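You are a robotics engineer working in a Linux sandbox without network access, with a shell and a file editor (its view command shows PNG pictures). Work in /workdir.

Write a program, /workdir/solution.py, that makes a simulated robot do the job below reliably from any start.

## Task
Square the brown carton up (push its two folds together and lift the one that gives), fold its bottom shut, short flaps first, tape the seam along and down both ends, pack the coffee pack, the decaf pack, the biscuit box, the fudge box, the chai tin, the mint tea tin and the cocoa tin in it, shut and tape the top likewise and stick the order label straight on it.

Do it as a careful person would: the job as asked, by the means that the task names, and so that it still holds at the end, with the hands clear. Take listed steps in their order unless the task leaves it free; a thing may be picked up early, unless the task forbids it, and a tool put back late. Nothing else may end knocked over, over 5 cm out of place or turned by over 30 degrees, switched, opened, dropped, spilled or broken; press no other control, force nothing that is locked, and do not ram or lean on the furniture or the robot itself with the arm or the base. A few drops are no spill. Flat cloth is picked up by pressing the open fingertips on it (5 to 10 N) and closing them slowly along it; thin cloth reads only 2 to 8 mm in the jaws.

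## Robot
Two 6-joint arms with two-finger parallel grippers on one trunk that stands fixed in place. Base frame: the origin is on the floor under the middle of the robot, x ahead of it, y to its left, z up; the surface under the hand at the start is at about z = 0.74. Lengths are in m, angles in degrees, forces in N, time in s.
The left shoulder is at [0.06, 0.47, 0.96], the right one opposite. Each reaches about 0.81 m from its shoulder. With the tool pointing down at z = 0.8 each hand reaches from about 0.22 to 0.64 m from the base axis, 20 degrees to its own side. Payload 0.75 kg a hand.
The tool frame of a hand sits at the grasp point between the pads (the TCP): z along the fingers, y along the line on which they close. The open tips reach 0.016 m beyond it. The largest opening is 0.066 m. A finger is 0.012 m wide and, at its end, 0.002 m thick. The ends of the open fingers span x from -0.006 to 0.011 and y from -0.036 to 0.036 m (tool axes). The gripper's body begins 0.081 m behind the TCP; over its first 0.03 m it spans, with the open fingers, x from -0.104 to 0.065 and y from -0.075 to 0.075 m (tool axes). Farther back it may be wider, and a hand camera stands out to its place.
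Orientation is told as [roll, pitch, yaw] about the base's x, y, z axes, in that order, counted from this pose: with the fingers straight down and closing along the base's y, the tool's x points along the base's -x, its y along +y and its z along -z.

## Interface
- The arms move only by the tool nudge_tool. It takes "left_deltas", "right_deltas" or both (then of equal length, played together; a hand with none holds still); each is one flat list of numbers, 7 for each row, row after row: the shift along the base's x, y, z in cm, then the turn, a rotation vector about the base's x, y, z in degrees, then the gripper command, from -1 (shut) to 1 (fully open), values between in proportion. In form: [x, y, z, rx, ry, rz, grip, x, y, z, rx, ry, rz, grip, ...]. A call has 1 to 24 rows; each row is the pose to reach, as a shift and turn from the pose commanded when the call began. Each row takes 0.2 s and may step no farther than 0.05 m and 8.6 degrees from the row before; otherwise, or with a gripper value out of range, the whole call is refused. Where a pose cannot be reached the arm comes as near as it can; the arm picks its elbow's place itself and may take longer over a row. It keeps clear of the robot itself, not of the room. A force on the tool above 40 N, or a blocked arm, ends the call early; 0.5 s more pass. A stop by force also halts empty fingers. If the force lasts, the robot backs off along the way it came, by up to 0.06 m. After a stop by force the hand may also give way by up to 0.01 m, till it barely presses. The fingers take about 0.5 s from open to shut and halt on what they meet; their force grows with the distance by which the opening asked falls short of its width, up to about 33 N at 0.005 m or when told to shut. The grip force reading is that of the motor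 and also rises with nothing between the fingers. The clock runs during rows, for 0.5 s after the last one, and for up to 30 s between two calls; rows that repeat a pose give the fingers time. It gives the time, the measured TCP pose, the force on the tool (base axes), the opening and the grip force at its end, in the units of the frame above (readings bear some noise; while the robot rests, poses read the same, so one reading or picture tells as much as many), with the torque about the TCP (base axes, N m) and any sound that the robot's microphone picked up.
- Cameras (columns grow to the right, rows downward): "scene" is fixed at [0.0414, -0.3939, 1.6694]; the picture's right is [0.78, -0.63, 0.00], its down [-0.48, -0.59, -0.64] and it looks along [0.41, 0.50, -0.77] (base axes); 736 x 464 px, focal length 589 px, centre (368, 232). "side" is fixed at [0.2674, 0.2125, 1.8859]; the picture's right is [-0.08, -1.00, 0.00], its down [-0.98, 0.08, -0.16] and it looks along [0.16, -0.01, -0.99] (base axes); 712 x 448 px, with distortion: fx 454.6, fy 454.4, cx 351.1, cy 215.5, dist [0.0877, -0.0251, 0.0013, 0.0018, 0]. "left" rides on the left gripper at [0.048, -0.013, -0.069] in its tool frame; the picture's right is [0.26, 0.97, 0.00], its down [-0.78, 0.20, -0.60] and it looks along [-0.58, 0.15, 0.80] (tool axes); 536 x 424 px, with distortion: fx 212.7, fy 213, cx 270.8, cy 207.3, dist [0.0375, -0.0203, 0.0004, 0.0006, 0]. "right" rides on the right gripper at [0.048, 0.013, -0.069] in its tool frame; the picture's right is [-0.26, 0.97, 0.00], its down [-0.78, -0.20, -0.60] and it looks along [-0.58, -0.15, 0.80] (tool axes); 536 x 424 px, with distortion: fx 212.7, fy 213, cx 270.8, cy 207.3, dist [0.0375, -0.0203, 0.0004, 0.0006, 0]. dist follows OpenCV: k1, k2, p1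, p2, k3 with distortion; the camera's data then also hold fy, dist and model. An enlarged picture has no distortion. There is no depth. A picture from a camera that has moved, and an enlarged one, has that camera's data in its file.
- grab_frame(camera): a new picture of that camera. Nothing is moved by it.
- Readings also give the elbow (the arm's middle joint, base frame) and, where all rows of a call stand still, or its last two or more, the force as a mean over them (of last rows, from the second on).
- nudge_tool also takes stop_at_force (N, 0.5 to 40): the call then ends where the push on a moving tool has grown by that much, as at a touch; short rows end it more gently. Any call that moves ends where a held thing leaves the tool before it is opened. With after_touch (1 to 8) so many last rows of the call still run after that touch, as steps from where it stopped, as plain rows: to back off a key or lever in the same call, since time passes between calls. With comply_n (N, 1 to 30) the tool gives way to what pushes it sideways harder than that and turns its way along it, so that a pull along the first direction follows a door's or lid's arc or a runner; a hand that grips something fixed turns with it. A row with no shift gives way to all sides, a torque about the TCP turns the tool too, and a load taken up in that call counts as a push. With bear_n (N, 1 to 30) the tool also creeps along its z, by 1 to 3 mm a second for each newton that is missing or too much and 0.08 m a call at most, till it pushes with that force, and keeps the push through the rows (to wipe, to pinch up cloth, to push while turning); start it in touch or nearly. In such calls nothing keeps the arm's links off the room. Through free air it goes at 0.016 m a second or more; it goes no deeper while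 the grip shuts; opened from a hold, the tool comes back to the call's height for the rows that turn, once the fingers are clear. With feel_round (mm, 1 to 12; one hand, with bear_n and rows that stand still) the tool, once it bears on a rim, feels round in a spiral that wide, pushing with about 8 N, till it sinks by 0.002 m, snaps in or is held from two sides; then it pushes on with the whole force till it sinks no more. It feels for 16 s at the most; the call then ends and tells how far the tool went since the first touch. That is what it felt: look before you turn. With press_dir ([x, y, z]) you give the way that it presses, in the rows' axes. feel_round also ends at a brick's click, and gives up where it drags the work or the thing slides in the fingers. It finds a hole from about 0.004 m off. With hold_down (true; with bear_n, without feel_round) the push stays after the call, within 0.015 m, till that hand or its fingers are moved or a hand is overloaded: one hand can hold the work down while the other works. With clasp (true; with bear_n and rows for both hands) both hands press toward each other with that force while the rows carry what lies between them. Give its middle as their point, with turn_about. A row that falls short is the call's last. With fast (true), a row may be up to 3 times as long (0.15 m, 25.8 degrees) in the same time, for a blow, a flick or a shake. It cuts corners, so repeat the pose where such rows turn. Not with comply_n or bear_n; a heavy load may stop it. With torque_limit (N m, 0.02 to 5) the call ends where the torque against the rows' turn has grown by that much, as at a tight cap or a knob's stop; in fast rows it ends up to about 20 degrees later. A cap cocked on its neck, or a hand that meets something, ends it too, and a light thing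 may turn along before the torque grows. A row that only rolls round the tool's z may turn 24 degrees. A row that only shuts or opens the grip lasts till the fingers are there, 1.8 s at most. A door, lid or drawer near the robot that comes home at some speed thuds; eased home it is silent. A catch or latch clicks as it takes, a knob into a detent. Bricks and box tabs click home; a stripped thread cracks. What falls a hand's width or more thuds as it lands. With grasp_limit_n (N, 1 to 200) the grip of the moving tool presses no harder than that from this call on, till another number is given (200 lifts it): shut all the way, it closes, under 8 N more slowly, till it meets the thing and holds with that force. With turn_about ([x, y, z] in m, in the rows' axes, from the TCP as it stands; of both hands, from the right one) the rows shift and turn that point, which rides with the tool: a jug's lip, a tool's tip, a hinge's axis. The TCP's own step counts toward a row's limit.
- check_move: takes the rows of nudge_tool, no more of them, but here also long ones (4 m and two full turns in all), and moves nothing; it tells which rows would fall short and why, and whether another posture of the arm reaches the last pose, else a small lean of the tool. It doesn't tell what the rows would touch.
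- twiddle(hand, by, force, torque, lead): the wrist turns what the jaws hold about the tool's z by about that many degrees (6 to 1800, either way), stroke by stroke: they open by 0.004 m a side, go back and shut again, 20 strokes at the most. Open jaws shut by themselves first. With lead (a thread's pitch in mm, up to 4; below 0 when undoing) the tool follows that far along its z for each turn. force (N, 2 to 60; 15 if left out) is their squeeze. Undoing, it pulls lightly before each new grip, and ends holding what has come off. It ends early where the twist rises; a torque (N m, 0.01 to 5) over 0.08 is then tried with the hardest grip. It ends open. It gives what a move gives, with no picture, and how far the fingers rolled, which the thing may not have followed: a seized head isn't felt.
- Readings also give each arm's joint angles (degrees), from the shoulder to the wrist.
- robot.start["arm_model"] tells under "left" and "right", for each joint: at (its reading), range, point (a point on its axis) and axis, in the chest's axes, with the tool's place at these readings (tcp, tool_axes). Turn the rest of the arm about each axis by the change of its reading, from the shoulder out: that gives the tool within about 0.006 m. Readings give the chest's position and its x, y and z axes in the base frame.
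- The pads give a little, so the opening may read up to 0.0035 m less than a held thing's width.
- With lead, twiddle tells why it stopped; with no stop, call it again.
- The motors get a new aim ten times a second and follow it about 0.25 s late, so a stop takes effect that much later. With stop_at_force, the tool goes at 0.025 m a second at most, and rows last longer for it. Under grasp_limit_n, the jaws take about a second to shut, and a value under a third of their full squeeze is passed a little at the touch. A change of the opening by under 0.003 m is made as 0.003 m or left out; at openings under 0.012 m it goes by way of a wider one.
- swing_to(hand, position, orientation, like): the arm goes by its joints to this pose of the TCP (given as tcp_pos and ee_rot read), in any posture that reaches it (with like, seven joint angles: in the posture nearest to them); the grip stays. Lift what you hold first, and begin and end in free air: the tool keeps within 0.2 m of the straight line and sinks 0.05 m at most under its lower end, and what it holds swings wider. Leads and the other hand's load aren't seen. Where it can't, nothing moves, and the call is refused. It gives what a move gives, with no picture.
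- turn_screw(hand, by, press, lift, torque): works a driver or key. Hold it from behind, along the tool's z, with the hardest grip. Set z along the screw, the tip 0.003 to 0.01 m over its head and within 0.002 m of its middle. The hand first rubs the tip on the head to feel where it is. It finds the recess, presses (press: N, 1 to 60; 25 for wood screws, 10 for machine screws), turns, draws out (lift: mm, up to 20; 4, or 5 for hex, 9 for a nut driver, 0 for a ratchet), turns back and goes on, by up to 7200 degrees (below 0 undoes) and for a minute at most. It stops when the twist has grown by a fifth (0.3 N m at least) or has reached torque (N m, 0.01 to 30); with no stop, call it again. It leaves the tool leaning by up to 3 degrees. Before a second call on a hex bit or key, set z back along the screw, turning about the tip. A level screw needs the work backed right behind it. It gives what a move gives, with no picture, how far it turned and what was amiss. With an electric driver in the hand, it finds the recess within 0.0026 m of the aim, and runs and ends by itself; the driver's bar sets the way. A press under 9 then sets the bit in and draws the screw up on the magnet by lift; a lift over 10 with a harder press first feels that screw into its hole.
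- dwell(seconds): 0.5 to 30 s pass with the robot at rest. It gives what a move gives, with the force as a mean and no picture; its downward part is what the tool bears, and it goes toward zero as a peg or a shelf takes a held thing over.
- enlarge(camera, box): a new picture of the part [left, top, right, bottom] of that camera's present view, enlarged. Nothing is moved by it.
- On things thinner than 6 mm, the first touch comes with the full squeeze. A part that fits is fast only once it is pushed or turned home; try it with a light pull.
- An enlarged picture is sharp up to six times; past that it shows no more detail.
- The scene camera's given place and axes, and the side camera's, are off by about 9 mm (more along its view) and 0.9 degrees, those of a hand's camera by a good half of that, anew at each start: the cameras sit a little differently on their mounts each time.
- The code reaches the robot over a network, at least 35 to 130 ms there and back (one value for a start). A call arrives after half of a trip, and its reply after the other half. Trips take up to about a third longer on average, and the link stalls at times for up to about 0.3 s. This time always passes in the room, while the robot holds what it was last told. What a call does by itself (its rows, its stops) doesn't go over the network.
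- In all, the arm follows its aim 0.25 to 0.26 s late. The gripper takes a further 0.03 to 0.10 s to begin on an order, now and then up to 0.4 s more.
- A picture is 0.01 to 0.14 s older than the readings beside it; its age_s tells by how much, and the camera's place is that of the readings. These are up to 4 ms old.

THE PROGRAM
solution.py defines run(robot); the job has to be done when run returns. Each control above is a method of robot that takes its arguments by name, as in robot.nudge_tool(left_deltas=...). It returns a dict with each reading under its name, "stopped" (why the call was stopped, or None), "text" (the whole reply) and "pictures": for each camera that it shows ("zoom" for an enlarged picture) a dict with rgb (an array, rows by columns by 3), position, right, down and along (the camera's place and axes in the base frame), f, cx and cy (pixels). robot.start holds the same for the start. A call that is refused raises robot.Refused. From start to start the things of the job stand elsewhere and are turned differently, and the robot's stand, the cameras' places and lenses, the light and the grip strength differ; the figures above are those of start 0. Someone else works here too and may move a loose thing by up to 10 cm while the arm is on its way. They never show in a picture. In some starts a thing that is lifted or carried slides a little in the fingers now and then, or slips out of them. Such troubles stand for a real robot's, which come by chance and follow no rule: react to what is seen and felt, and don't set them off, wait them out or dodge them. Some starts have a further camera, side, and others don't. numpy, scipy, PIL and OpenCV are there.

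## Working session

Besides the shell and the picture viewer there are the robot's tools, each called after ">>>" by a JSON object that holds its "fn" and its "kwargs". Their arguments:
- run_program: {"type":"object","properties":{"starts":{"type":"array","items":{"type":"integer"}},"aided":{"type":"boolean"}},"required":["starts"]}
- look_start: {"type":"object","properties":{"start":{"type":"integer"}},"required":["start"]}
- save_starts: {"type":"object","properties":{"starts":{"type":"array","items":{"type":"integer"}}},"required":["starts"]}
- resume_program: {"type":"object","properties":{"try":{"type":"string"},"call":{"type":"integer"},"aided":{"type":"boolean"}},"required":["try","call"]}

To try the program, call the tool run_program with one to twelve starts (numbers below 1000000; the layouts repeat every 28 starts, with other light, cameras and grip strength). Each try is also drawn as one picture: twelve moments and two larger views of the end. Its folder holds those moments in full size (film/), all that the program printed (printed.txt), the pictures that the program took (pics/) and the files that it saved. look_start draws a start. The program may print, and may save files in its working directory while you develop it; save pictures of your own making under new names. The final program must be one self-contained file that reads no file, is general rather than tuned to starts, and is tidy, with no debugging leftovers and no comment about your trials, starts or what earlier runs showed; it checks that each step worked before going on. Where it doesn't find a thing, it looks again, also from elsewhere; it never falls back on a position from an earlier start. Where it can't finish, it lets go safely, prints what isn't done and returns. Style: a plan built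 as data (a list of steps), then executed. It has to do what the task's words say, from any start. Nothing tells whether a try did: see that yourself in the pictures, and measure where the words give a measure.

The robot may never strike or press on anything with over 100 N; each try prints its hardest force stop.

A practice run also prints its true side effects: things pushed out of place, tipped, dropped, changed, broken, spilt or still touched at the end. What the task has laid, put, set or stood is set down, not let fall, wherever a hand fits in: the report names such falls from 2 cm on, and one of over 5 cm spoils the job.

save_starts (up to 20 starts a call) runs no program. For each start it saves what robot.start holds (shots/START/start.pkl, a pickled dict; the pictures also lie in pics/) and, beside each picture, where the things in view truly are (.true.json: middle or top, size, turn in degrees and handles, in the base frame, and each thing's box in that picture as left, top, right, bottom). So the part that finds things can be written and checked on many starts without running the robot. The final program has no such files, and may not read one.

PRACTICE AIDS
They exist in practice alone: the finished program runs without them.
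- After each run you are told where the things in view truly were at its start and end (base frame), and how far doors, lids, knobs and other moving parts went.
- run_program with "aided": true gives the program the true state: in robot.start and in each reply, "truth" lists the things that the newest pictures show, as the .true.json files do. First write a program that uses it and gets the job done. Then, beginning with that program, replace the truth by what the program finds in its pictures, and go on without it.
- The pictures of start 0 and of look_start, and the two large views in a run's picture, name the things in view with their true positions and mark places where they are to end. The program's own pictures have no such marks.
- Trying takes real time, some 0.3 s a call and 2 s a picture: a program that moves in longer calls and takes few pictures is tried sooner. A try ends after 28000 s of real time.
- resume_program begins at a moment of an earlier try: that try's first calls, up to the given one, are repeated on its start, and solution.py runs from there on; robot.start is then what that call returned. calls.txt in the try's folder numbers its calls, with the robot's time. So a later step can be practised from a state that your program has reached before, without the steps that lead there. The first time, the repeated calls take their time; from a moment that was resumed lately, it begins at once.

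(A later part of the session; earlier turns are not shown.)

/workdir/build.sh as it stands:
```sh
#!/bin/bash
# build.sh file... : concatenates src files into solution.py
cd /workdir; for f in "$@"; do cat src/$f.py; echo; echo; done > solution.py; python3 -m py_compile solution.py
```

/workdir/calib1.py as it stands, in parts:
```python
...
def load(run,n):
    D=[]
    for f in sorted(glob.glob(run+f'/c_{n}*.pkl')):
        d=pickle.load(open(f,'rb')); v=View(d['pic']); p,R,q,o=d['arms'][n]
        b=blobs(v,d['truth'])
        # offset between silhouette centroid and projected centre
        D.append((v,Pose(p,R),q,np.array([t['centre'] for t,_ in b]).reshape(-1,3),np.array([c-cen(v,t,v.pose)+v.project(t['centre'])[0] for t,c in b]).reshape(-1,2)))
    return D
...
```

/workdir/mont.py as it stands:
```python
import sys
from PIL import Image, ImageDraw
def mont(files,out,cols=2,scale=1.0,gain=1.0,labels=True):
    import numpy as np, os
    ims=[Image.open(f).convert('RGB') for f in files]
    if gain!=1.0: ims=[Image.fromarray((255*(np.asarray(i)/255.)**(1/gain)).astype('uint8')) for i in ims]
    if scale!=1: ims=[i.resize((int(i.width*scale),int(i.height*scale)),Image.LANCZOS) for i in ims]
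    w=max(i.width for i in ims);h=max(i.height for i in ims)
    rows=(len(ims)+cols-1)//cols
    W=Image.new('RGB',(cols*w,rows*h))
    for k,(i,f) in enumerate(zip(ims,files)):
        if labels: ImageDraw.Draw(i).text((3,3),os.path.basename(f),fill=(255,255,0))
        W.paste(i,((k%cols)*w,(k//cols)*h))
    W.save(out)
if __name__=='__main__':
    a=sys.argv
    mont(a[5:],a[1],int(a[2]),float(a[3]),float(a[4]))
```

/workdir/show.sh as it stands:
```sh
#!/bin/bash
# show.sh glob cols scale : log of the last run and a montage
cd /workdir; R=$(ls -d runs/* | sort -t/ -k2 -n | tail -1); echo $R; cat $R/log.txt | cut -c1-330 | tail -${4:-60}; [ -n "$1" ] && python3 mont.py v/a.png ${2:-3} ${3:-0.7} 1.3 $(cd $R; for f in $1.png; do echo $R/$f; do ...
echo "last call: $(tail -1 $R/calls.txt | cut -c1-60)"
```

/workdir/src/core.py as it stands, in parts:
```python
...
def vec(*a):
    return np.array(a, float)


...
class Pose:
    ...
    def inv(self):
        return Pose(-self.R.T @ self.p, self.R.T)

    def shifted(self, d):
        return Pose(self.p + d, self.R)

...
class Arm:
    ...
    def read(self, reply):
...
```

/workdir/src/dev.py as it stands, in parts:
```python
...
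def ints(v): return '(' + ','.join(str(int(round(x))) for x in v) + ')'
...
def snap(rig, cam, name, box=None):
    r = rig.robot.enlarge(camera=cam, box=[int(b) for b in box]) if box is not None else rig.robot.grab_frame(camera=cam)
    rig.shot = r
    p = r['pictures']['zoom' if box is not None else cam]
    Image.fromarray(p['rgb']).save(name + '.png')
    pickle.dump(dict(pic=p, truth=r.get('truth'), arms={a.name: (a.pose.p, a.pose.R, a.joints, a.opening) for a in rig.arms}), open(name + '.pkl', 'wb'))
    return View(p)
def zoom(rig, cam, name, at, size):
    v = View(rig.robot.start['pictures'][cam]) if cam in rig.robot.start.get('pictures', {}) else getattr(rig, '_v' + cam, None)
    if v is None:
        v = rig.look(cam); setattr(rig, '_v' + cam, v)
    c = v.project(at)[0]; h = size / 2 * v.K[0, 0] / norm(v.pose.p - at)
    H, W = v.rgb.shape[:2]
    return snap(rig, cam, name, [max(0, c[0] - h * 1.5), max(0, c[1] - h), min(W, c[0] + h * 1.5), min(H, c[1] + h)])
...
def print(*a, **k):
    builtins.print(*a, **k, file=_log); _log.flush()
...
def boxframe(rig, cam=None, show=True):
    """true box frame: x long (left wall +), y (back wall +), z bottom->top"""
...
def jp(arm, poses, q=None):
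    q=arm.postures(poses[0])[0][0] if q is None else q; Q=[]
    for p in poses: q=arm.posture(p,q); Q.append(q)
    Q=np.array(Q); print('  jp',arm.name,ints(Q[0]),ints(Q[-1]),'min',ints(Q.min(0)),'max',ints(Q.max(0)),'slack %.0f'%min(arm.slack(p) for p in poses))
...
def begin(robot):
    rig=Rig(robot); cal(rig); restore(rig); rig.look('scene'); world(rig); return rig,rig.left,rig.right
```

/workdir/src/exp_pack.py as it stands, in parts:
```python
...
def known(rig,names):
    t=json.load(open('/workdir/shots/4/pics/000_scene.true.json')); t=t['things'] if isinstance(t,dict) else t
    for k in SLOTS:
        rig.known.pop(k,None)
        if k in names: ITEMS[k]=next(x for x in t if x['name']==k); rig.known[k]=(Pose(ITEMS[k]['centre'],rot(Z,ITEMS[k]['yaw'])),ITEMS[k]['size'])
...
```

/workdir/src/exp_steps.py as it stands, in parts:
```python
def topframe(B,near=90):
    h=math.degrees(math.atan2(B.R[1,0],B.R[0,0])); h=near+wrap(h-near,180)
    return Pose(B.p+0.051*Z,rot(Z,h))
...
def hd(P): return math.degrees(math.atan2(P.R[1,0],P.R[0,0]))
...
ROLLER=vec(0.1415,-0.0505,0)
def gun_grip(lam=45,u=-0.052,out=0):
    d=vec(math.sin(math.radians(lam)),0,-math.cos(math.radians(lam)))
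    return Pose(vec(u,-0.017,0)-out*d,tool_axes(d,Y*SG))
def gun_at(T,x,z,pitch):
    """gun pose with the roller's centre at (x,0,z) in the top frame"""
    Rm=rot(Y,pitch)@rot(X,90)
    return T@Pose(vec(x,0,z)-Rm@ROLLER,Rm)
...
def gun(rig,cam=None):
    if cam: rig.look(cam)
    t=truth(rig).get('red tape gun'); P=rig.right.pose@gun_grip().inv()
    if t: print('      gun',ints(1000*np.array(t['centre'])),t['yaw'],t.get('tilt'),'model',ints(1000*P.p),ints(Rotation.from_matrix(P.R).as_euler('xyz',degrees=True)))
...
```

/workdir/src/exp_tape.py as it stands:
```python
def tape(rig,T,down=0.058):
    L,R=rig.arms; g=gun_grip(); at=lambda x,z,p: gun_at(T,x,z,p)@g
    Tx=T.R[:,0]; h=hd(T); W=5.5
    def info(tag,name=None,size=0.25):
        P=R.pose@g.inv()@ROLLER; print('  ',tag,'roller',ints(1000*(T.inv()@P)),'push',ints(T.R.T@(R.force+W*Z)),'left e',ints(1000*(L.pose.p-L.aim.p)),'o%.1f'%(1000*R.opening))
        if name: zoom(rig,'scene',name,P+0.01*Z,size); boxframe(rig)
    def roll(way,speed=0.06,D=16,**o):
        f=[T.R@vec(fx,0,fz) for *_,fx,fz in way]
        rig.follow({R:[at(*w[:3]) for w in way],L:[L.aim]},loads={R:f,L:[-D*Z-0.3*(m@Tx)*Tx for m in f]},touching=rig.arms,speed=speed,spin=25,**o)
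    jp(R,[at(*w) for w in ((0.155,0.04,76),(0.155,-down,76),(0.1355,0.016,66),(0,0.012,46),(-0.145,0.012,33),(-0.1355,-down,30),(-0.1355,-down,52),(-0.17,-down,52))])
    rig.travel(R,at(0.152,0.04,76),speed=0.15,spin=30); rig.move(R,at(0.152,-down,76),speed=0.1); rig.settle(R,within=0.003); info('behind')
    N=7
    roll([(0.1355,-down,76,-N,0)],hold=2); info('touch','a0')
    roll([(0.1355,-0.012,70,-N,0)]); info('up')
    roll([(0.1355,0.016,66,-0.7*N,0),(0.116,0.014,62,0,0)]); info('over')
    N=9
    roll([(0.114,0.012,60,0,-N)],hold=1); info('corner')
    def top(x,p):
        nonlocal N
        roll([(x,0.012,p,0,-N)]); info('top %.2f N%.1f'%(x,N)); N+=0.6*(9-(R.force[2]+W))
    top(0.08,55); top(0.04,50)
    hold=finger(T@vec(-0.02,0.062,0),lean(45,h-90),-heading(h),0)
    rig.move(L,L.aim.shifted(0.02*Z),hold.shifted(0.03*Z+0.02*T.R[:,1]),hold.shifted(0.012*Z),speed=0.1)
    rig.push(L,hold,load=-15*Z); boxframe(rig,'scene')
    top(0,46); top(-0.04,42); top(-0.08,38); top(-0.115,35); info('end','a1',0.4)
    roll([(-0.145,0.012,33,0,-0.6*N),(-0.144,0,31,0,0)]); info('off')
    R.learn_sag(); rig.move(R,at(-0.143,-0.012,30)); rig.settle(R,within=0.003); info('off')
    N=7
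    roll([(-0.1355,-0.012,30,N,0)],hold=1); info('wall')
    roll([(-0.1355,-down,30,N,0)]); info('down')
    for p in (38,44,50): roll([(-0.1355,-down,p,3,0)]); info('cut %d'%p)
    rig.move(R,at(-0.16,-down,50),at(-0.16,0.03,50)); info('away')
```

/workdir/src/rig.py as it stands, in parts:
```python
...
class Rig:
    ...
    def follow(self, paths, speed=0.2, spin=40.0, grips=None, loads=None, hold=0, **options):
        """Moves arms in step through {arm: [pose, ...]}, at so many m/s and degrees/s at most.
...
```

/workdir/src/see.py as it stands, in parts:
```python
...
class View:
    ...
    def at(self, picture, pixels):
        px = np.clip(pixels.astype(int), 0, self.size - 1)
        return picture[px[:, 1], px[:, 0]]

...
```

View /workdir/v/a.png

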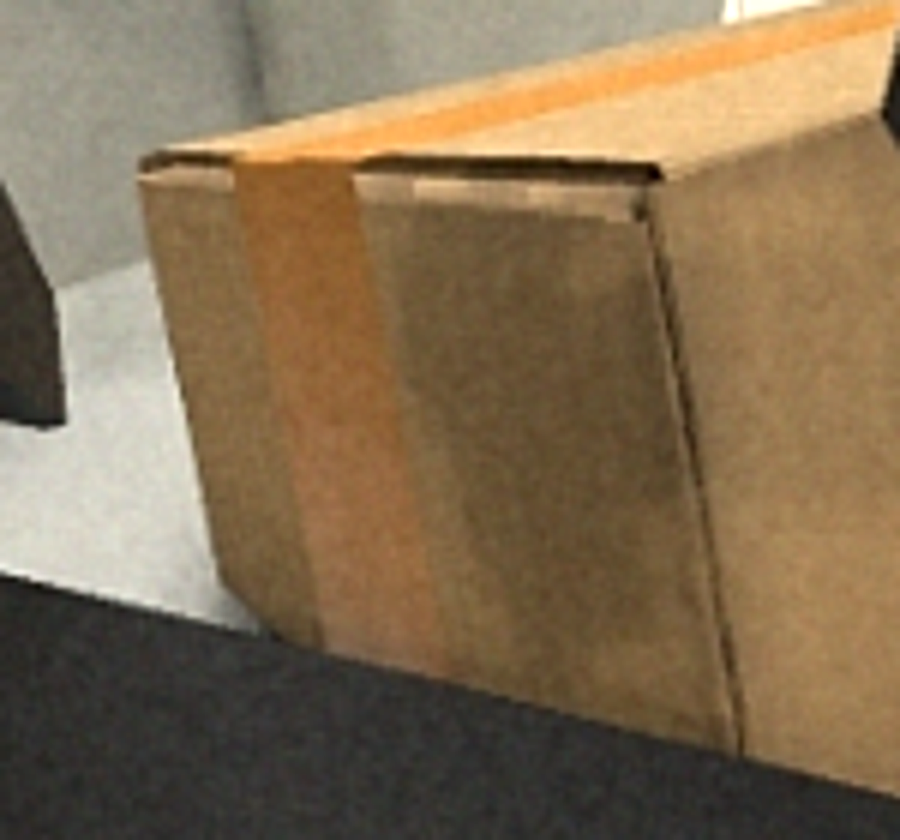

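```bash
cd /workdir && grep -l "snap" runs/*/log.txt | tr '\n' ' '; for r in $(grep -l "snap" runs/*/log.txt | head -8); do echo "== $r"; grep -B7 -A4 "snap" $r | cut -c1-150; done; cat src/exp_tape2.py
```

```text
runs/080_start4/log.txt runs/082_start4/log.txt runs/100_start4/log.txt == runs/080_start4/log.txt
     roller (41,-7,8)
    B(419,-65,876) hd164.3 up(0,0,-100) phi89.1 res0.5 backB=90 frontB=90 leftB=93
  jp left (39,40,64,44,63,102) (39,40,64,44,63,102) min (39,40,64,44,63,102) max (39,40,64,44,63,102) slack 18
  >> t=203.3 heard: rip
left off t=203.3 | l s(4,-3,7) p(436,7,950) e(-3,0,-2) r0.2 F(-7,6,0) o65.7 | r s(-4,-3,11) p(360,-54,1107) e(-2,-4,-5) r1.4 F(3,5,0) o22.0
     roller (40,-8,8)
    B(418,-66,876) hd164.4 up(0,0,-100) phi89.1 res0.3 backB=90 frontB=90 leftB=93 rightB=92
  >> t=210.3 heard: snap
end t=210.3 | l s(4,-3,7) p(438,7,941) e(-2,1,1) r0.2 F(-3,3,17) o65.7 | r s(-4,-3,11) p(165,-1,1077) e(-4,-5,-4) r1.0 F(2,-6,-4) o21.8
     roller (-123,-9,8)
    B(418,-66,876) hd164.4 up(0,0,-100) phi89.1 res0.3 backB=90 frontB=90 leftB=93 rightB=92
  >> t=213.7 heard: rip
== runs/082_start4/log.txt
down t=221.5 | r s(-2,-2,0) p(145,10,1005) e(2,-1,4) r0.9 F(-7,2,1) o21.8
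     roller (-133,0,-50) push (-7,0,7) left e (-7,-3,0)
    B(419,-66,876) hd164.7 up(0,0,-100) phi89.1 res0.3 backB=90 frontB=90 leftB=93 rightB=92
cut 38 t=223.1 | r s(-2,-2,0) p(165,4,1022) e(4,-1,1) r1.2 F(-7,5,-6) o21.8
     roller (-131,-1,-53) push (-8,3,0) left e (-7,-3,0)
cut 44 t=224.2 | r s(-2,-2,0) p(187,-2,1031) e(11,-3,-3) r2.2 F(-5,4,-8) o22.6
     roller (-124,-4,-57) push (-6,3,-2) left e (-8,-3,0)
  >> t=225.2 heard: snap
cut 50 t=225.2 | r s(-2,-2,0) p(200,-4,1047) e(7,-1,2) r1.4 F(-7,3,-6) o22.6
     roller (-126,-1,-52) push (-7,1,-1) left e (-8,-3,0)
cut 56 t=226.2 | r s(-2,-2,0) p(215,-9,1059) e(4,-1,4) r1.3 F(-7,2,-4) o22.6
     roller (-129,-1,-49) push (-7,0,1) left e (-8,-3,0)
== runs/100_start4/log.txt
   top -0.12 N13.1 roller (-108,-9,7) push (5,-5,8) left e (-1,-1,2) o22.0
   end roller (-108,-9,7) push (5,-5,8) left e (-1,-1,2) o22.0
    B(395,-49,792) hd-21.7 up(0,0,100) phi89.1 res0.7 backT=90 frontB=90 frontT=90 leftB=90 leftT=90 rightT=90
   off roller (-137,-1,5) push (2,-3,4) left e (-1,-1,2) o21.7
   off roller (-143,1,-10) push (4,-6,3) left e (-1,-1,2) o21.7
  >> t=913.2 heard: rip
   wall roller (-135,1,-13) push (-11,7,0) left e (-5,-3,2) o21.7
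  >> t=914.7 heard: rip, snap, rip
   down roller (-134,2,-56) push (-8,1,5) left e (-5,-4,2) o21.8
   cut 38 roller (-133,-1,-62) push (-7,8,-2) left e (-5,-3,2) o21.8
   cut 44 roller (-133,-3,-61) push (-7,9,-2) left e (-5,-3,2) o21.8
   cut 50 roller (-134,-2,-58) push (-7,8,0) left e (-5,-3,2) o21.8
   away roller (-163,-1,25) push (0,2,-4) left e (-5,-3,2) o21.8
  >> t=924.6 heard: snap
above t=942.1 | r s(-2,-2,-9) p(365,-552,782) e(0,0,1) r0.2 F(3,-2,-9) o21.7
down t=943.3 | r s(-2,-2,-9) p(363,-551,768) e(-2,0,-1) r0.7 F(-6,2,14) o21.7
      gun (416,-526,769) 9.0 0 model (410,-526,838) (1,1,9)
up t=945.7 | r s(1,-2,-9) p(361,-551,838) e(-3,1,-1) r1.3 F(4,-3,-4) o52.6
START=4
def experiment(robot):
    rig,L,R=begin(robot); T=Pose(*KEEP['T']); g=gun_grip(); at=lambda x,z,p: gun_at(T,x,z,p)@g
    Tx=T.R[:,0]; h=hd(T); N=8; W=5.5
    def info(tag,name=None,size=0.25):
        st(rig,tag,'r'); P=R.pose@g.inv()@ROLLER; print('     roller',ints(1000*(T.inv()@P)),'push',ints(T.R.T@(R.force+W*Z)),'left e',ints(1000*(L.pose.p-L.aim.p)))
        if name: zoom(rig,'scene',name,P+0.01*Z,size); boxframe(rig)
    def roll(way,speed=0.06,D=16,**o):
        f=[T.R@vec(fx,0,fz) for *_,fx,fz in way]
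        rig.follow({R:[at(*w[:3]) for w in way],L:[L.aim]},loads={R:f,L:[-D*Z-0.3*(m@Tx)*Tx for m in f]},touching=rig.arms,speed=speed,spin=25,**o)
    R.learn_sag(); rig.move(R,at(-0.143,-0.012,30)); info('off'); rig.settle(R,within=0.003); info('off')
    roll([(-0.1355,-0.012,30,N,0)],hold=1); info('wall','a0')
    roll([(-0.1355,-0.055,30,N,0)]); info('down','a1')
    for p in (38,44,50,56,62): roll([(-0.1355,-0.055,p,N,0)]); info('cut %d'%p)
    zoom(rig,'scene','a2',T@vec(-0.1,0,0),0.3)
    rig.move(R,at(-0.17,-0.055,62)); info('away','a3')
```

```bash
cd /workdir && ls runs/080_start4 runs/081_start4 runs/082_start4 | tr '\n' ' '; python3 mont.py v/a.png 2 0.9 1.3 runs/082_start4/a[0-3].png; grep -n "at(" runs/080_start4/solution.py | tail -8 | cut -c1-260; tail -12 runs/080_start4/log.txt | cut -c1-200
```

```text
runs/080_start4: a0.pkl a0.png a1.pkl a1.png a2.pkl a2.png a3.pkl a3.png a4.pkl a4.png a5.pkl a5.png calls.txt film film.png log.txt pics printed.txt reads.pkl solution.py  runs/081_start4: a0.pkl a0.png a1.pkl a1.png a2.pkl a2.png a3.pkl a3.png a4.pkl a4.png calls.txt film film.png log.txt pics printed.txt reads.pkl solution.py  runs/082_start4: a0.pkl a0.png a1.pkl a1.png a2.pkl a2.png a3.pkl a3.png calls.txt film film.png log.txt pics printed.txt reads.pkl solution.py 459:        filled = np.all(~seen | [view.at(mask, view.project(points)) for points in levels], 0)
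488:            best = (vec(*cells[i + half, j + half], yaw), float(fit[i, j]))
866:        if -0.2<t-float(f.split('_')[-1][:-4])<12:
867:            d=pickle.load(open(f,'rb')); e=sum(np.abs(d[a.name]['q']-a.joints).sum() for a in rig.arms)+0.02*(t-float(f.split('_')[-1][:-4]))
955:def gun_at(T,x,z,pitch):
975:    rig,L,R=begin(robot); T=Pose(*KEEP['T']); g=gun_grip(); at=lambda x,z,p: gun_at(T,x,z,p)@g
982:        poses=[at(x+0.012*math.cos(math.radians(a)),z+0.012*math.sin(math.radians(a)),p) for x,z,p,a in way]
984:    rig.push(R,at(0.142,-0.045,76)); info('near')
     roller (-86,-8,-1)
    B(418,-66,876) hd164.4 up(0,0,-100) phi89.1 res0.3 backB=90 frontB=90 leftB=93 rightB=92
cut 40 t=215.7 | l s(4,-3,7) p(420,-5,940) e(-19,-12,0) r2.7 F(3,-2,18) o65.7 | r s(-4,-3,11) p(198,-7,1054) e(32,-12,24) r9.4 F(-1,-1,0) o22.9
     roller (-79,-7,-3)
    B(418,-66,876) hd164.4 up(0,0,-100) phi89.1 res0.6 backB=90 frontB=90 leftB=93 rightB=92
  >> t=217.1 heard: rip
cut 48 t=217.1 | l s(4,-3,7) p(420,-5,940) e(-19,-12,0) r2.7 F(2,-2,19) o65.7 | r s(-4,-3,11) p(219,-14,1075) e(32,-12,28) r10.0 F(-2,0,2) o22.9
     roller (-75,-5,-1)
    B(418,-67,876) hd164.5 up(0,0,-100) phi89.1 res0.3 backB=90 frontB=90 leftB=93 rightB=92
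cut 56 t=218.6 | l s(4,-3,7) p(420,-5,940) e(-20,-12,0) r2.7 F(2,-1,19) o65.7 | r s(-4,-3,11) p(243,-21,1092) e(32,-13,32) r10.7 F(-2,0,5) o22.9
     roller (-70,-4,1)
    B(418,-67,876) hd164.5 up(0,0,-100) phi89.1 res0.3 backB=90 frontB=90 leftB=93 rightB=92
```

View /workdir/v/a.png

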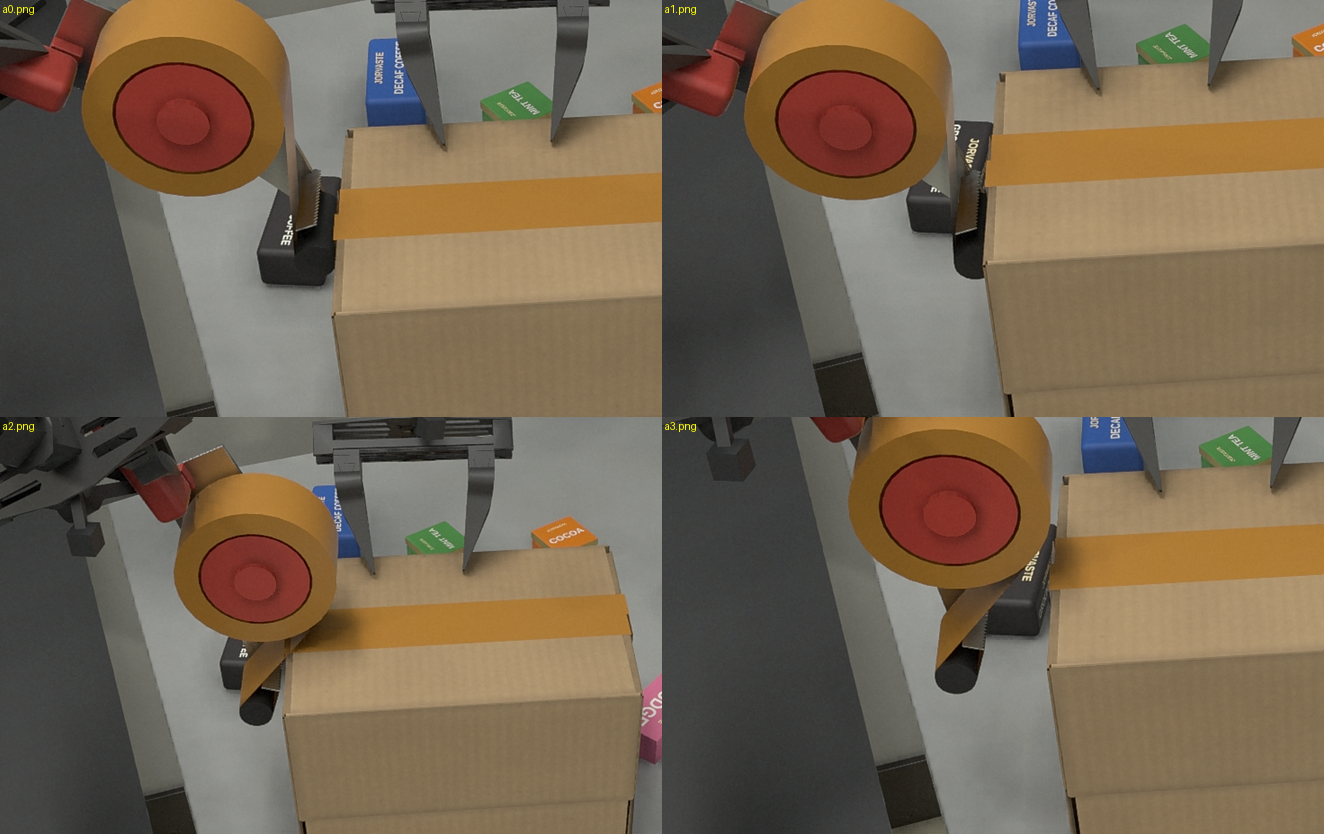

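```bash
cd /workdir && cat t18.py; ls shots | tr '\n' ' '; python3 - <<'E'
import json,glob
for s in sorted(glob.glob('shots/*/pics/000_side.true.json')):
    t=json.load(open(s)); t=t['things'] if isinstance(t,dict) else t
    print(s,[ (x['centre'],x['yaw'],x['size']) for x in t if 'gun' in x['name']])
E
```

```text
from tools import *
import pickle
exec(open('src/dev.py').read().replace("_log = open('log.txt', 'w')","import sys; _log=sys.stdout").replace("Arm.read=_read2",""))
start=pickle.load(open('shots/0/start.pkl','rb'))
L,R=Arm('left',start),Arm('right',start)
if __name__=='__main__':
    B0=Pose(vec(0.515,-0.035,0.828),np.column_stack([Y,Z,X]))
    for sg in (1,-1):
        for arm,s in ((L,1),(R,-1)):
            h=finger(vec(s*0.1235,0.045,0),vec(-s*math.cos(0.35),0,math.sin(0.35)),sg*Y,0)
            path=[Pose(B0.p+vec(-0.095*t,0,0.085*min(1,3*t)),rot(Y,90*t)@B0.R)@h for t in np.linspace(0,1,10)]
            print(sg,np.round(path[-1].R[:,0],2)); jp(arm,path)
0 1 10 11 12 13 2 3 4 5 6 7 8 9 shots/0/pics/000_side.true.json []
shots/1/pics/000_side.true.json []
shots/10/pics/000_side.true.json []
shots/11/pics/000_side.true.json []
shots/12/pics/000_side.true.json []
shots/13/pics/000_side.true.json []
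shots/2/pics/000_side.true.json []
shots/3/pics/000_side.true.json []
shots/4/pics/000_side.true.json []
shots/5/pics/000_side.true.json []
shots/6/pics/000_side.true.json []
shots/7/pics/000_side.true.json []
shots/8/pics/000_side.true.json []
shots/9/pics/000_side.true.json []
```

```bash
cd /workdir && cat > src/exp.py <<'E'
START=4
def experiment(robot):
    rig,L,R=begin(robot); known(rig,[])
    B=boxframe(rig,'scene'); rig.box=(B,(0.25,0.18,0.11)); T=topframe(B,0).shifted(0.002*Z)
    g=gun_grip(); at=lambda x,z,p: gun_at(T,x,z,p)@g
    Tx=T.R[:,0]; h=hd(T); W=5.5
    def info(tag,name=None,size=0.14):
        P=R.pose@g.inv()@ROLLER; G=T.inv()@R.pose@g.inv(); print('  ',tag,'roller',ints(1000*(T.inv()@P)),'pitch %.1f'%math.degrees(math.asin(-G.R[2,0])),'push',ints(T.R.T@(R.force+W*Z)),'left e',ints(1000*(L.pose.p-L.aim.p)),'o%.1f'%(1000*R.opening))
        if name: zoom(rig,'scene',name,P+0.02*Z,size); gun(rig)
    def roll(way,speed=0.06,D=16,**o):
        f=[T.R@vec(fx,0,fz) for *_,fx,fz in way]
        rig.follow({R:[at(*w[:3]) for w in way],L:[L.aim]},loads={R:f,L:[-D*Z-0.3*(m@Tx)*Tx for m in f]},touching=rig.arms,speed=speed,spin=25,**o)
    info('start','a0')
    for i,z in enumerate((-0.022,-0.032,-0.042,-0.052,-0.058)): roll([(-0.1355,z,30,7,0)]); info('down','a%d'%(i+1))
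    for i,p in enumerate((38,44,50,54,58,62)): roll([(-0.1355,-0.058,p,5,0)]); info('cut %d'%p,'a%d'%(6+i//2))
E
./build.sh core see calib rig dev exp_steps exp_pack exp_close exp_tape exp
```

```text
(no output)
```

>>> {"fn": "resume_program", "kwargs": {"try": "100_start4", "call": 546, "aided": true}}

```text
start 4: the program ran to its end; ended at 929 s after 26 calls; force stops 0; side effects: tp carton back top is still touched; tp gun is still touched; picture: runs/102_start4/film.png
truly, at the start (base frame, m): brown carton middle [0.4, -0.085, 0.742], turned -90.0 degrees; coffee pack middle [0.304, 0.172, 0.757], turned -114.0 degrees; brown carton inside top [0.355, -0.085, 0.828], turned -90.0 degrees; decaf pack middle [0.42, 0.333, 0.757], turned 74.0 degrees; biscuit box middle [0.461, 0.151, 0.755], turned 24.0 degrees; fudge box middle [0.603, -0.041, 0.754], turned -148.0 degrees; chai tin middle [0.575, 0.096, 0.758], turned 164.0 degrees; mint tea tin middle [0.5, 0.245, 0.758], turned 106.0 degrees; cocoa tin middle [0.618, 0.211, 0.758], turned 14.0 degrees; order label middle [0.645, -0.47, 0.815], turned -90.0 degrees; brown carton left bottom flap middle [0.31, -0.05, 0.749], turned to 0.0 degrees (shut 90.0, open 0.0); brown carton front bottom flap middle [0.306, -0.085, 0.742], turned to 0.0 degrees (shut 90.0, open 0.0); brown carton left wall middle [0.4, -0.05, 0.749], turned to 2.0 degrees (shut 90.0, open 0.0); brown carton back bottom flap middle [0.306, -0.255, 0.752], turned to 0.0 degrees (shut 90.0, open 0.0); brown carton back wall middle [0.4, -0.255, 0.752], turned to 178.0 degrees (shut 90.0, open 0.0); brown carton left top flap middle [0.49, -0.05, 0.749], turned to 0.0 degrees (shut 90.0, open 0.0)
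truly, at the end (base frame, m): brown carton middle [0.364, -0.13, 0.792], turned 158.0 degrees; fudge box middle [0.433, -0.118, 0.761], turned -15.0 degrees; chai tin middle [0.457, -0.067, 0.765], turned 159.0 degrees; mint tea tin middle [0.392, -0.052, 0.761], turned -18.0 degrees; order label middle [0.645, -0.47, 0.815], turned -90.0 degrees; brown carton back top flap middle [0.41, -0.008, 0.843], turned to 90.3 degrees (shut 90.0, open 0.0); brown carton back wall middle [0.426, 0.032, 0.792], turned to 90.9 degrees (shut 90.0, open 0.0); red tape gun middle [0.241, 0.014, 0.934], turned -19.0 degrees; brown carton right top flap middle [0.322, -0.019, 0.839], turned to 90.0 degrees (shut 90.0, open 0.0); brown carton front top flap middle [0.38, -0.09, 0.843], turned to 90.2 degrees (shut 90.0, open 0.0); brown carton left top flap middle [0.468, -0.078, 0.839], turned to 90.0 degrees (shut 90.0, open 0.0); brown carton right wall middle [0.282, -0.004, 0.792], turned to 89.1 degrees (shut 90.0, open 0.0); brown carton left bottom flap middle [0.468, -0.078, 0.745], turned to 89.7 degrees (shut 90.0, open 0.0); brown carton left wall middle [0.509, -0.094, 0.792], turned to 89.1 degrees (shut 90.0, open 0.0); carton leaflet middle [0.789, -0.07, 0.873], turned -90.0 degrees
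truly, parts that move: brown carton left bottom flap turns from 90 (shut) to 0 (open) degrees: 0 at the start, 0 to 89.7 on the way, 89.7 at the end; brown carton front bottom flap turns from 90 (shut) to 0 (open) degrees: 0 at the start, 0 to 0 on the way, 0 at the end; brown carton left wall turns from 90 (shut) to 0 (open) degrees: 2 at the start, 2 to 89.1 on the way, 89.1 at the end; brown carton back bottom flap turns from 90 (shut) to 0 (open) degrees: 0 at the start, 0 to 0 on the way, 0 at the end; brown carton back wall turns from 90 (shut) to 0 (open) degrees: 178 at the start, 90.9 to 178 on the way, 90.9 at the end; brown carton left top flap turns from 90 (shut) to 0 (open) degrees: 0 at the start, 0 to 90 on the way, 90 at the end; brown carton right top flap turns from 90 (shut) to 0 (open) degrees: 90 at the start, 90 to 90 on the way, 90 at the end; brown carton back top flap turns from 90 (shut) to 0 (open) degrees: 90.3 at the start, 90.3 to 90.3 on the way, 90.3 at the end
```

```bash
cd /workdir && ./show.sh 'a[0-8]' 3 0.7 40
```

```text
runs/102_start4
    B(395,-49,792) hd-21.6 up(0,0,100) phi89.1 res0.7 backT=90 frontT=90 leftB=90 leftT=90 rightT=90
   start roller (-135,1,-13) pitch 29.8 push (-12,7,1) left e (-5,-4,2) o21.7
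      gun (180,38,941) -20.0 92 model (179,36,946) (91,30,-21)
  >> t=915.0 heard: rip
   down roller (-134,2,-20) pitch 29.8 push (-6,-1,6) left e (-5,-4,2) o21.8
      gun (181,39,934) -20.0 92 model (180,37,939) (91,30,-21)
   down roller (-134,2,-30) pitch 29.7 push (-6,0,5) left e (-5,-4,2) o21.8
      gun (181,39,924) -20.0 92 model (180,37,930) (91,30,-21)
  >> t=917.3 heard: rip
   down roller (-134,2,-40) pitch 30.0 push (-7,-1,6) left e (-5,-4,2) o21.8
      gun (182,38,914) -19.0 92 model (181,36,920) (91,30,-21)
  >> t=918.5 heard: snap, rip
   down roller (-134,2,-50) pitch 30.0 push (-7,1,6) left e (-5,-4,2) o21.8
      gun (182,38,904) -20.0 92 model (181,36,910) (91,30,-21)
   down roller (-133,2,-55) pitch 30.0 push (-6,0,6) left e (-5,-4,2) o21.8
      gun (182,38,899) -20.0 92 model (181,36,904) (91,30,-21)
  >> t=921.4 heard: rip
   cut 38 roller (-133,0,-61) pitch 37.8 push (-9,6,-2) left e (-5,-4,2) o21.8
      gun (198,32,905) -20.0 92 model (197,30,911) (91,38,-22)
   cut 44 roller (-132,-1,-60) pitch 44.0 push (-8,7,-1) left e (-5,-4,2) o21.8
      gun (211,27,914) -20.0 92 model (211,24,920) (91,44,-23)
  >> t=924.2 heard: snap
   cut 50 roller (-133,0,-57) pitch 49.7 push (-7,7,-1) left e (-5,-4,2) o21.8
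      gun (223,22,922) -19.0 92 model (223,20,929) (90,50,-23)
   cut 54 roller (-136,0,-56) pitch 53.4 push (-8,6,1) left e (-5,-4,2) o21.8
      gun (229,21,926) -20.0 91 model (229,18,933) (90,53,-22)
   cut 58 roller (-139,2,-55) pitch 57.6 push (-8,8,1) left e (-5,-4,2) o21.8
      gun (235,18,931) -19.0 92 model (236,16,937) (90,58,-22)
   cut 62 roller (-143,2,-53) pitch 62.2 push (-8,5,4) left e (-5,-4,2) o21.8
      gun (241,14,934) -19.0 91 model (243,12,941) (91,62,-21)
last call: 572 928.9 s enlarge
```

View /workdir/v/a.png

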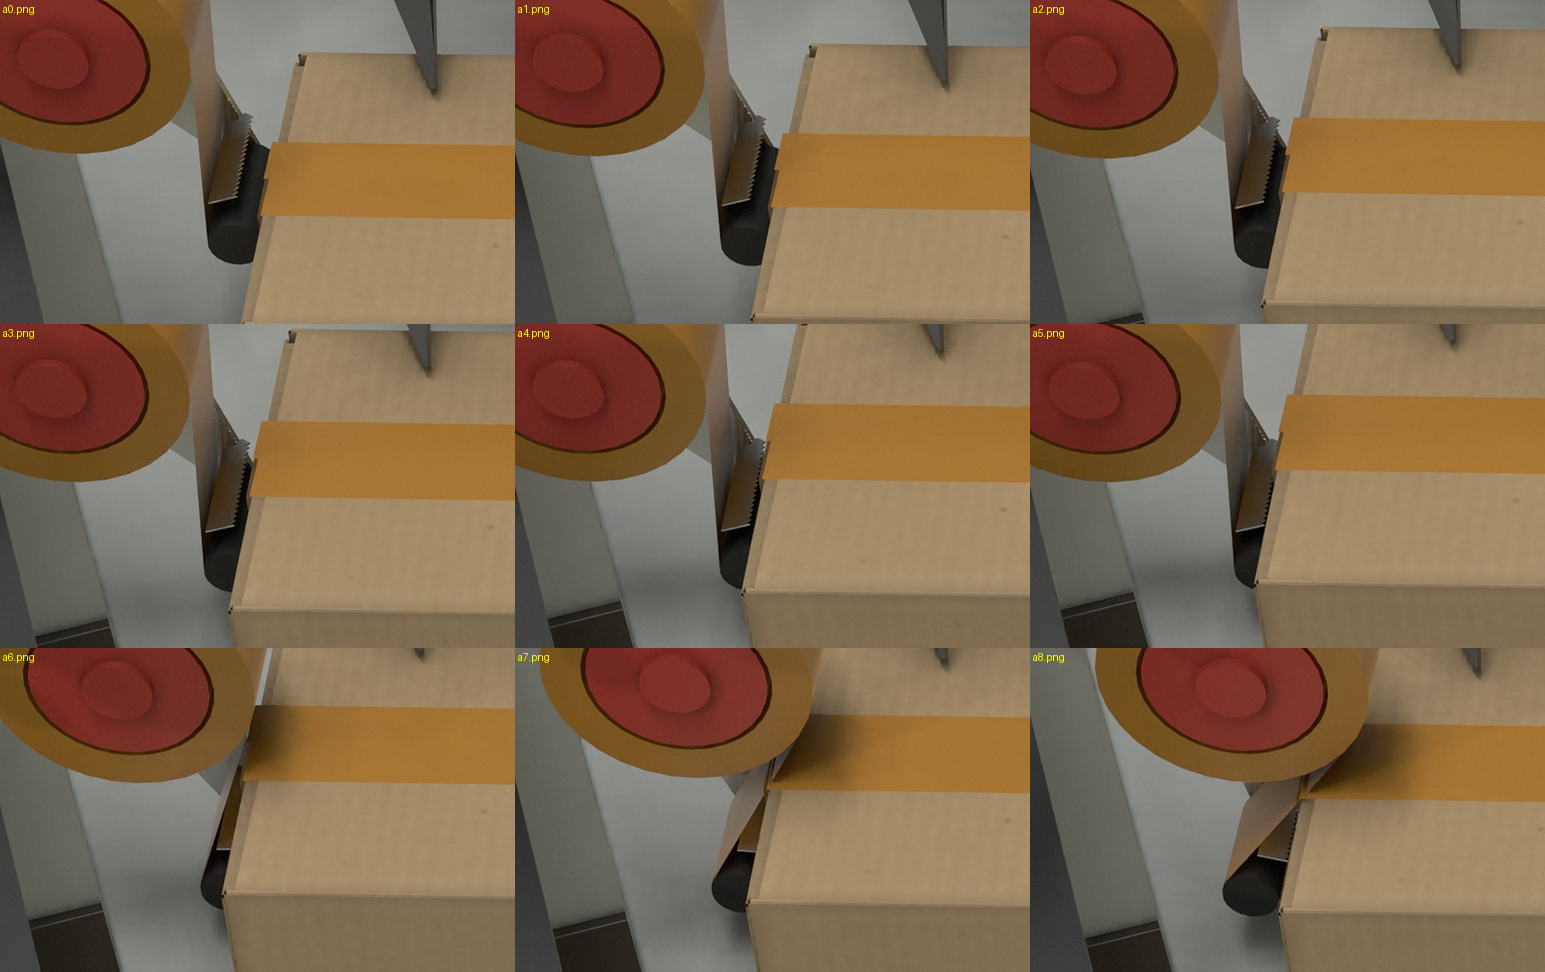

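```bash
cd /workdir && python3 - <<'E'
s=open('src/exp.py').read()
s=s[:s.index("    info('start'")]+'''    jp(R,[at(-0.1355,z,p) for z,p in ((-0.012,30),(-0.012,20),(-0.058,20))])
    roll([(-0.1355,-0.012,20,7,0)]); info('start','a0')
    for i,z in enumerate((-0.032,-0.042,-0.052,-0.062,-0.07)): roll([(-0.1355,z,20,7,0)]); info('down')
    for i,p in enumerate((24,28,32,36,40,44,48,52)): roll([(-0.1355,-0.07,p,5,0)]); info('cut %d'%p,'a%d'%(1+i//2))
'''
open('src/exp.py','w').write(s)
E
./build.sh core see calib rig dev exp_steps exp_pack exp_close exp_tape exp
```

```text
(no output)
```

>>> {"fn": "resume_program", "kwargs": {"try": "100_start4", "call": 546, "aided": true}}

```text
start 4: the program ran to its end; ended at 919 s after 10 calls; force stops 0; side effects: tp carton back top is still touched; tp gun is still touched; picture: runs/103_start4/film.png
truly, at the start (base frame, m): brown carton middle [0.4, -0.085, 0.742], turned -90.0 degrees; coffee pack middle [0.304, 0.172, 0.757], turned -114.0 degrees; brown carton inside top [0.355, -0.085, 0.828], turned -90.0 degrees; decaf pack middle [0.42, 0.333, 0.757], turned 74.0 degrees; biscuit box middle [0.461, 0.151, 0.755], turned 24.0 degrees; fudge box middle [0.603, -0.041, 0.754], turned -148.0 degrees; chai tin middle [0.575, 0.096, 0.758], turned 164.0 degrees; mint tea tin middle [0.5, 0.245, 0.758], turned 106.0 degrees; cocoa tin middle [0.618, 0.211, 0.758], turned 14.0 degrees; order label middle [0.645, -0.47, 0.815], turned -90.0 degrees; brown carton left bottom flap middle [0.31, -0.05, 0.749], turned to 0.0 degrees (shut 90.0, open 0.0); brown carton front bottom flap middle [0.306, -0.085, 0.742], turned to 0.0 degrees (shut 90.0, open 0.0); brown carton left wall middle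 [0.4, -0.05, 0.749], turned to 2.0 degrees (shut 90.0, open 0.0); brown carton back bottom flap middle [0.306, -0.255, 0.752], turned to 0.0 degrees (shut 90.0, open 0.0); brown carton back wall middle [0.4, -0.255, 0.752], turned to 178.0 degrees (shut 90.0, open 0.0); brown carton left top flap middle [0.49, -0.05, 0.749], turned to 0.0 degrees (shut 90.0, open 0.0)
truly, at the end (base frame, m): brown carton middle [0.364, -0.13, 0.792], turned 158.0 degrees; order label middle [0.645, -0.47, 0.815], turned -90.0 degrees; brown carton back top flap middle [0.41, -0.008, 0.843], turned to 90.3 degrees (shut 90.0, open 0.0); brown carton back wall middle [0.426, 0.032, 0.792], turned to 90.9 degrees (shut 90.0, open 0.0); red tape gun middle [0.166, 0.045, 0.885], turned -20.0 degrees; brown carton right top flap middle [0.322, -0.019, 0.839], turned to 90.0 degrees (shut 90.0, open 0.0); brown carton front top flap middle [0.38, -0.09, 0.843], turned to 90.2 degrees (shut 90.0, open 0.0); brown carton left top flap middle [0.468, -0.078, 0.839], turned to 90.0 degrees (shut 90.0, open 0.0); brown carton right wall middle [0.282, -0.004, 0.792], turned to 89.1 degrees (shut 90.0, open 0.0); brown carton left wall middle [0.509, -0.094, 0.792], turned to 89.1 degrees (shut 90.0, open 0.0); carton leaflet middle [0.789, -0.07, 0.873], turned -90.0 degrees
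truly, parts that move: brown carton left bottom flap turns from 90 (shut) to 0 (open) degrees: 0 at the start, 0 to 0 on the way, 0 at the end; brown carton front bottom flap turns from 90 (shut) to 0 (open) degrees: 0 at the start, 0 to 0 on the way, 0 at the end; brown carton left wall turns from 90 (shut) to 0 (open) degrees: 2 at the start, 2 to 89.1 on the way, 89.1 at the end; brown carton back bottom flap turns from 90 (shut) to 0 (open) degrees: 0 at the start, 0 to 0 on the way, 0 at the end; brown carton back wall turns from 90 (shut) to 0 (open) degrees: 178 at the start, 90.9 to 178 on the way, 90.9 at the end; brown carton left top flap turns from 90 (shut) to 0 (open) degrees: 0 at the start, 0 to 90 on the way, 90 at the end; brown carton back top flap turns from 90 (shut) to 0 (open) degrees: 90.3 at the start, 90.3 to 90.3 on the way, 90.3 at the end; brown carton right top flap turns from 90 (shut) to 0 (open) degrees: 90 at the start, 90 to 90 on the way, 90 at the end
```

```bash
cd /workdir && ./show.sh | grep -v " gun ("
```

```text
runs/103_start4
    B(395,-49,792) hd-21.6 up(0,0,100) phi89.1 res0.6 backT=90 frontT=90 leftT=90 rightT=90
  jp right (101,29,94,-77,67,48) (104,43,90,-84,74,54) min (101,29,90,-84,67,48) max (104,43,94,-77,75,54) slack -7
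  >> t=914.9 heard: rip
   start roller (-132,2,-13) pitch 20.5 push (-1,-7,5) left e (-5,-4,2) o21.8
  >> t=916.5 heard: rip
   down roller (-133,2,-32) pitch 20.1 push (-4,1,3) left e (-5,-4,2) o21.8
   down roller (-133,2,-40) pitch 20.2 push (-6,0,5) left e (-5,-4,2) o21.8
  >> t=918.1 heard: snap, rip
   down roller (-132,2,-48) pitch 20.1 push (-2,-6,7) left e (-5,-4,2) o21.8
  >> t=919.0 right hand out of reach, approached as far as the arm can: row 1 (row 1: the arm would meet the robot's body; short by 0.006 m and 0.0 degrees)
STOP t=919.0 | l s(4,-4,4) p(399,24,856) e(0,0,0) r0.0 F(1,0,22) o65.7 | r s(-3,1,1) p(114,64,893) e(0,0,0) r0.0 F(-4,-7,4) o21.8
    box ([0.364, -0.13, 0.792], 158.0, 90) backT=90.3 backW=90.9 frontT=90.2 leftT=90.0 leftW=89.1 rightT=90.0 rightW=89.1
last call: 556 919.1 s grab_frame
```

```bash
cd /workdir && python3 - <<'E'
s=open('src/exp_tape.py').read()
s=s.replace("def tape(rig,T,down=0.058):","def tape(rig,T,down=0.058,far=0.058):")
s=s.replace("at(0.152,-down,76),speed=0.1","at(0.152,-far,76),speed=0.1").replace("roll([(0.1355,-down,76,-N,0)],hold=2)","roll([(0.1355,-far,76,-N,0)],hold=2)")
s=s.replace("    roll([(-0.1355,-down,30,N,0)]); info('down')","    for z in np.arange(0.04,down,0.008): roll([(-0.1355,-z,34,N,0)]); info('down')")
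s=s.replace("for p in (38,44,50): roll","for p in (40,46,52,56): roll")
open('src/exp_tape.py','w').write(s)
E
cat > src/exp.py <<'E'
START=4
def experiment(robot):
    rig,L,R=begin(robot); known(rig,[])
    B=boxframe(rig,'scene'); rig.box=(B,(0.25,0.18,0.11)); T=topframe(B,0).shifted(0.002*Z)
    rig.known={k:v for k,v in rig.known.items() if 'gun' not in k}
    snap(rig,'scene','a4',[430,80,630,200]); snap(rig,'scene','a5',[430,140,630,260])
    tape(rig,T,0.073,0.036)
E
./build.sh core see calib rig dev exp_steps exp_pack exp_close exp_tape exp
```

```text
(no output)
```

>>> {"fn": "resume_program", "kwargs": {"try": "100_start4", "call": 525, "aided": true}}

```text
start 4: the program ran to its end; ended at 904 s after 19 calls; force stops 1, the hardest at 41 N; side effects: tp carton back top is still touched; tp carton front top is still touched; picture: runs/104_start4/film.png
truly, at the start (base frame, m): brown carton middle [0.4, -0.085, 0.742], turned -90.0 degrees; coffee pack middle [0.304, 0.172, 0.757], turned -114.0 degrees; brown carton inside top [0.355, -0.085, 0.828], turned -90.0 degrees; decaf pack middle [0.42, 0.333, 0.757], turned 74.0 degrees; biscuit box middle [0.461, 0.151, 0.755], turned 24.0 degrees; fudge box middle [0.603, -0.041, 0.754], turned -148.0 degrees; chai tin middle [0.575, 0.096, 0.758], turned 164.0 degrees; mint tea tin middle [0.5, 0.245, 0.758], turned 106.0 degrees; cocoa tin middle [0.618, 0.211, 0.758], turned 14.0 degrees; order label middle [0.645, -0.47, 0.815], turned -90.0 degrees; brown carton left bottom flap middle [0.31, -0.05, 0.749], turned to 0.0 degrees (shut 90.0, open 0.0); brown carton front bottom flap middle [0.306, -0.085, 0.742], turned to 0.0 degrees (shut 90.0, open 0.0); brown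 carton left wall middle [0.4, -0.05, 0.749], turned to 2.0 degrees (shut 90.0, open 0.0); brown carton back bottom flap middle [0.306, -0.255, 0.752], turned to 0.0 degrees (shut 90.0, open 0.0); brown carton back wall middle [0.4, -0.255, 0.752], turned to 178.0 degrees (shut 90.0, open 0.0); brown carton left top flap middle [0.49, -0.05, 0.749], turned to 0.0 degrees (shut 90.0, open 0.0)
truly, at the end (base frame, m): brown carton middle [0.375, -0.087, 0.792], turned 135.0 degrees; fudge box middle [0.443, -0.104, 0.761], turned -39.0 degrees; chai tin middle [0.485, -0.067, 0.765], turned 136.0 degrees; mint tea tin middle [0.432, -0.027, 0.761], turned -42.0 degrees; order label middle [0.645, -0.47, 0.815], turned -90.0 degrees; brown carton right top flap middle [0.381, 0.031, 0.84], turned to 88.8 degrees (shut 90.0, open 0.0); brown carton back top flap middle [0.469, 0.009, 0.86], turned to 67.4 degrees (shut 90.0, open 0.0); brown carton front top flap middle [0.403, -0.06, 0.861], turned to 65.9 degrees (shut 90.0, open 0.0); brown carton right wall middle [0.35, 0.061, 0.792], turned to 89.1 degrees (shut 90.0, open 0.0); brown carton back wall middle [0.497, 0.037, 0.792], turned to 90.9 degrees (shut 90.0, open 0.0); brown carton left top flap middle [0.491, -0.082, 0.84], turned to 88.7 degrees (shut 90.0, open 0.0); brown carton front bottom flap middle [0.406, -0.057, 0.742], turned to 90.0 degrees (shut 90.0, open 0.0); brown carton left bottom flap middle [0.491, -0.082, 0.745], turned to 89.7 degrees (shut 90.0, open 0.0); brown carton left wall middle [0.522, -0.112, 0.792], turned to 89.1 degrees (shut 90.0, open 0.0); carton leaflet middle [0.789, -0.07, 0.873], turned -90.0 degrees
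truly, parts that move: brown carton left bottom flap turns from 90 (shut) to 0 (open) degrees: 0 at the start, 0 to 89.7 on the way, 89.7 at the end; brown carton front bottom flap turns from 90 (shut) to 0 (open) degrees: 0 at the start, 0 to 90 on the way, 90 at the end; brown carton left wall turns from 90 (shut) to 0 (open) degrees: 2 at the start, 2 to 89.1 on the way, 89.1 at the end; brown carton back bottom flap turns from 90 (shut) to 0 (open) degrees: 0 at the start, 0 to 0 on the way, 0 at the end; brown carton back wall turns from 90 (shut) to 0 (open) degrees: 178 at the start, 90.9 to 178 on the way, 90.9 at the end; brown carton left top flap turns from 90 (shut) to 0 (open) degrees: 0 at the start, 0 to 90 on the way, 88.7 at the end; brown carton right top flap turns from 90 (shut) to 0 (open) degrees: 90 at the start, 88.8 to 90 on the way, 88.8 at the end; brown carton back top flap turns from 90 (shut) to 0 (open) degrees: 90.3 at the start, 67.4 to 90.3 on the way, 67.4 at the end
```

```bash
cd /workdir && ./show.sh 'a[45]' 2 1.1 | grep -v " gun ("
```

```text
runs/104_start4
no state 5.615999999999987
    B(396,-49,792) hd-21.6 up(0,0,100) phi89.1 res0.7 backT=89 frontB=90 frontT=89 leftB=90 leftT=90 rightT=90
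  jp right (32,20,71,24,48,-52) (95,22,100,-69,50,55) min (32,9,71,-81,30,-67) max (101,36,106,36,67,57) slack 2
   behind roller (153,-2,-39) push (-4,-6,6) left e (0,0,2) o0.0
   touch roller (106,12,-39) push (6,9,6) left e (0,0,-1) o0.0
    B(396,-49,792) hd-21.6 up(0,0,100) phi89.1 res0.7 backT=90 frontB=90 frontT=90 leftB=90 leftT=90 rightT=90
   up roller (105,16,-14) push (5,8,7) left e (0,0,-1) o0.0
   over roller (118,2,15) push (3,8,6) left e (0,1,-1) o0.0
   corner roller (113,-10,-2) push (2,6,5) left e (0,1,-1) o0.0
   top 0.08 N9.0 roller (79,-9,-2) push (2,8,4) left e (0,1,-1) o0.0
   top 0.04 N11.9 roller (40,-10,1) push (0,0,8) left e (0,1,-1) o0.0
  >> t=904.0 stopped in row 5 (left hand): the force on the tool passed its limit at 41 N (the readings are from after the stop); the commanded pose is now the measured one
STOP t=904.0 | l s(-5,-2,-13) p(412,28,883) e(0,0,0) r0.0 F(-3,3,2) o65.8 | r s(-1,3,13) p(340,-31,1014) e(0,0,0) r0.0 F(-1,-4,-2) o0.0
    box ([0.375, -0.087, 0.792], 135.0, 90) backT=67.5 backW=90.9 frontB=90.0 frontT=65.9 leftB=89.7 leftT=88.7 leftW=89.1 rightT=88.8 rightW=89.1
last call: 544 904.1 s grab_frame
```

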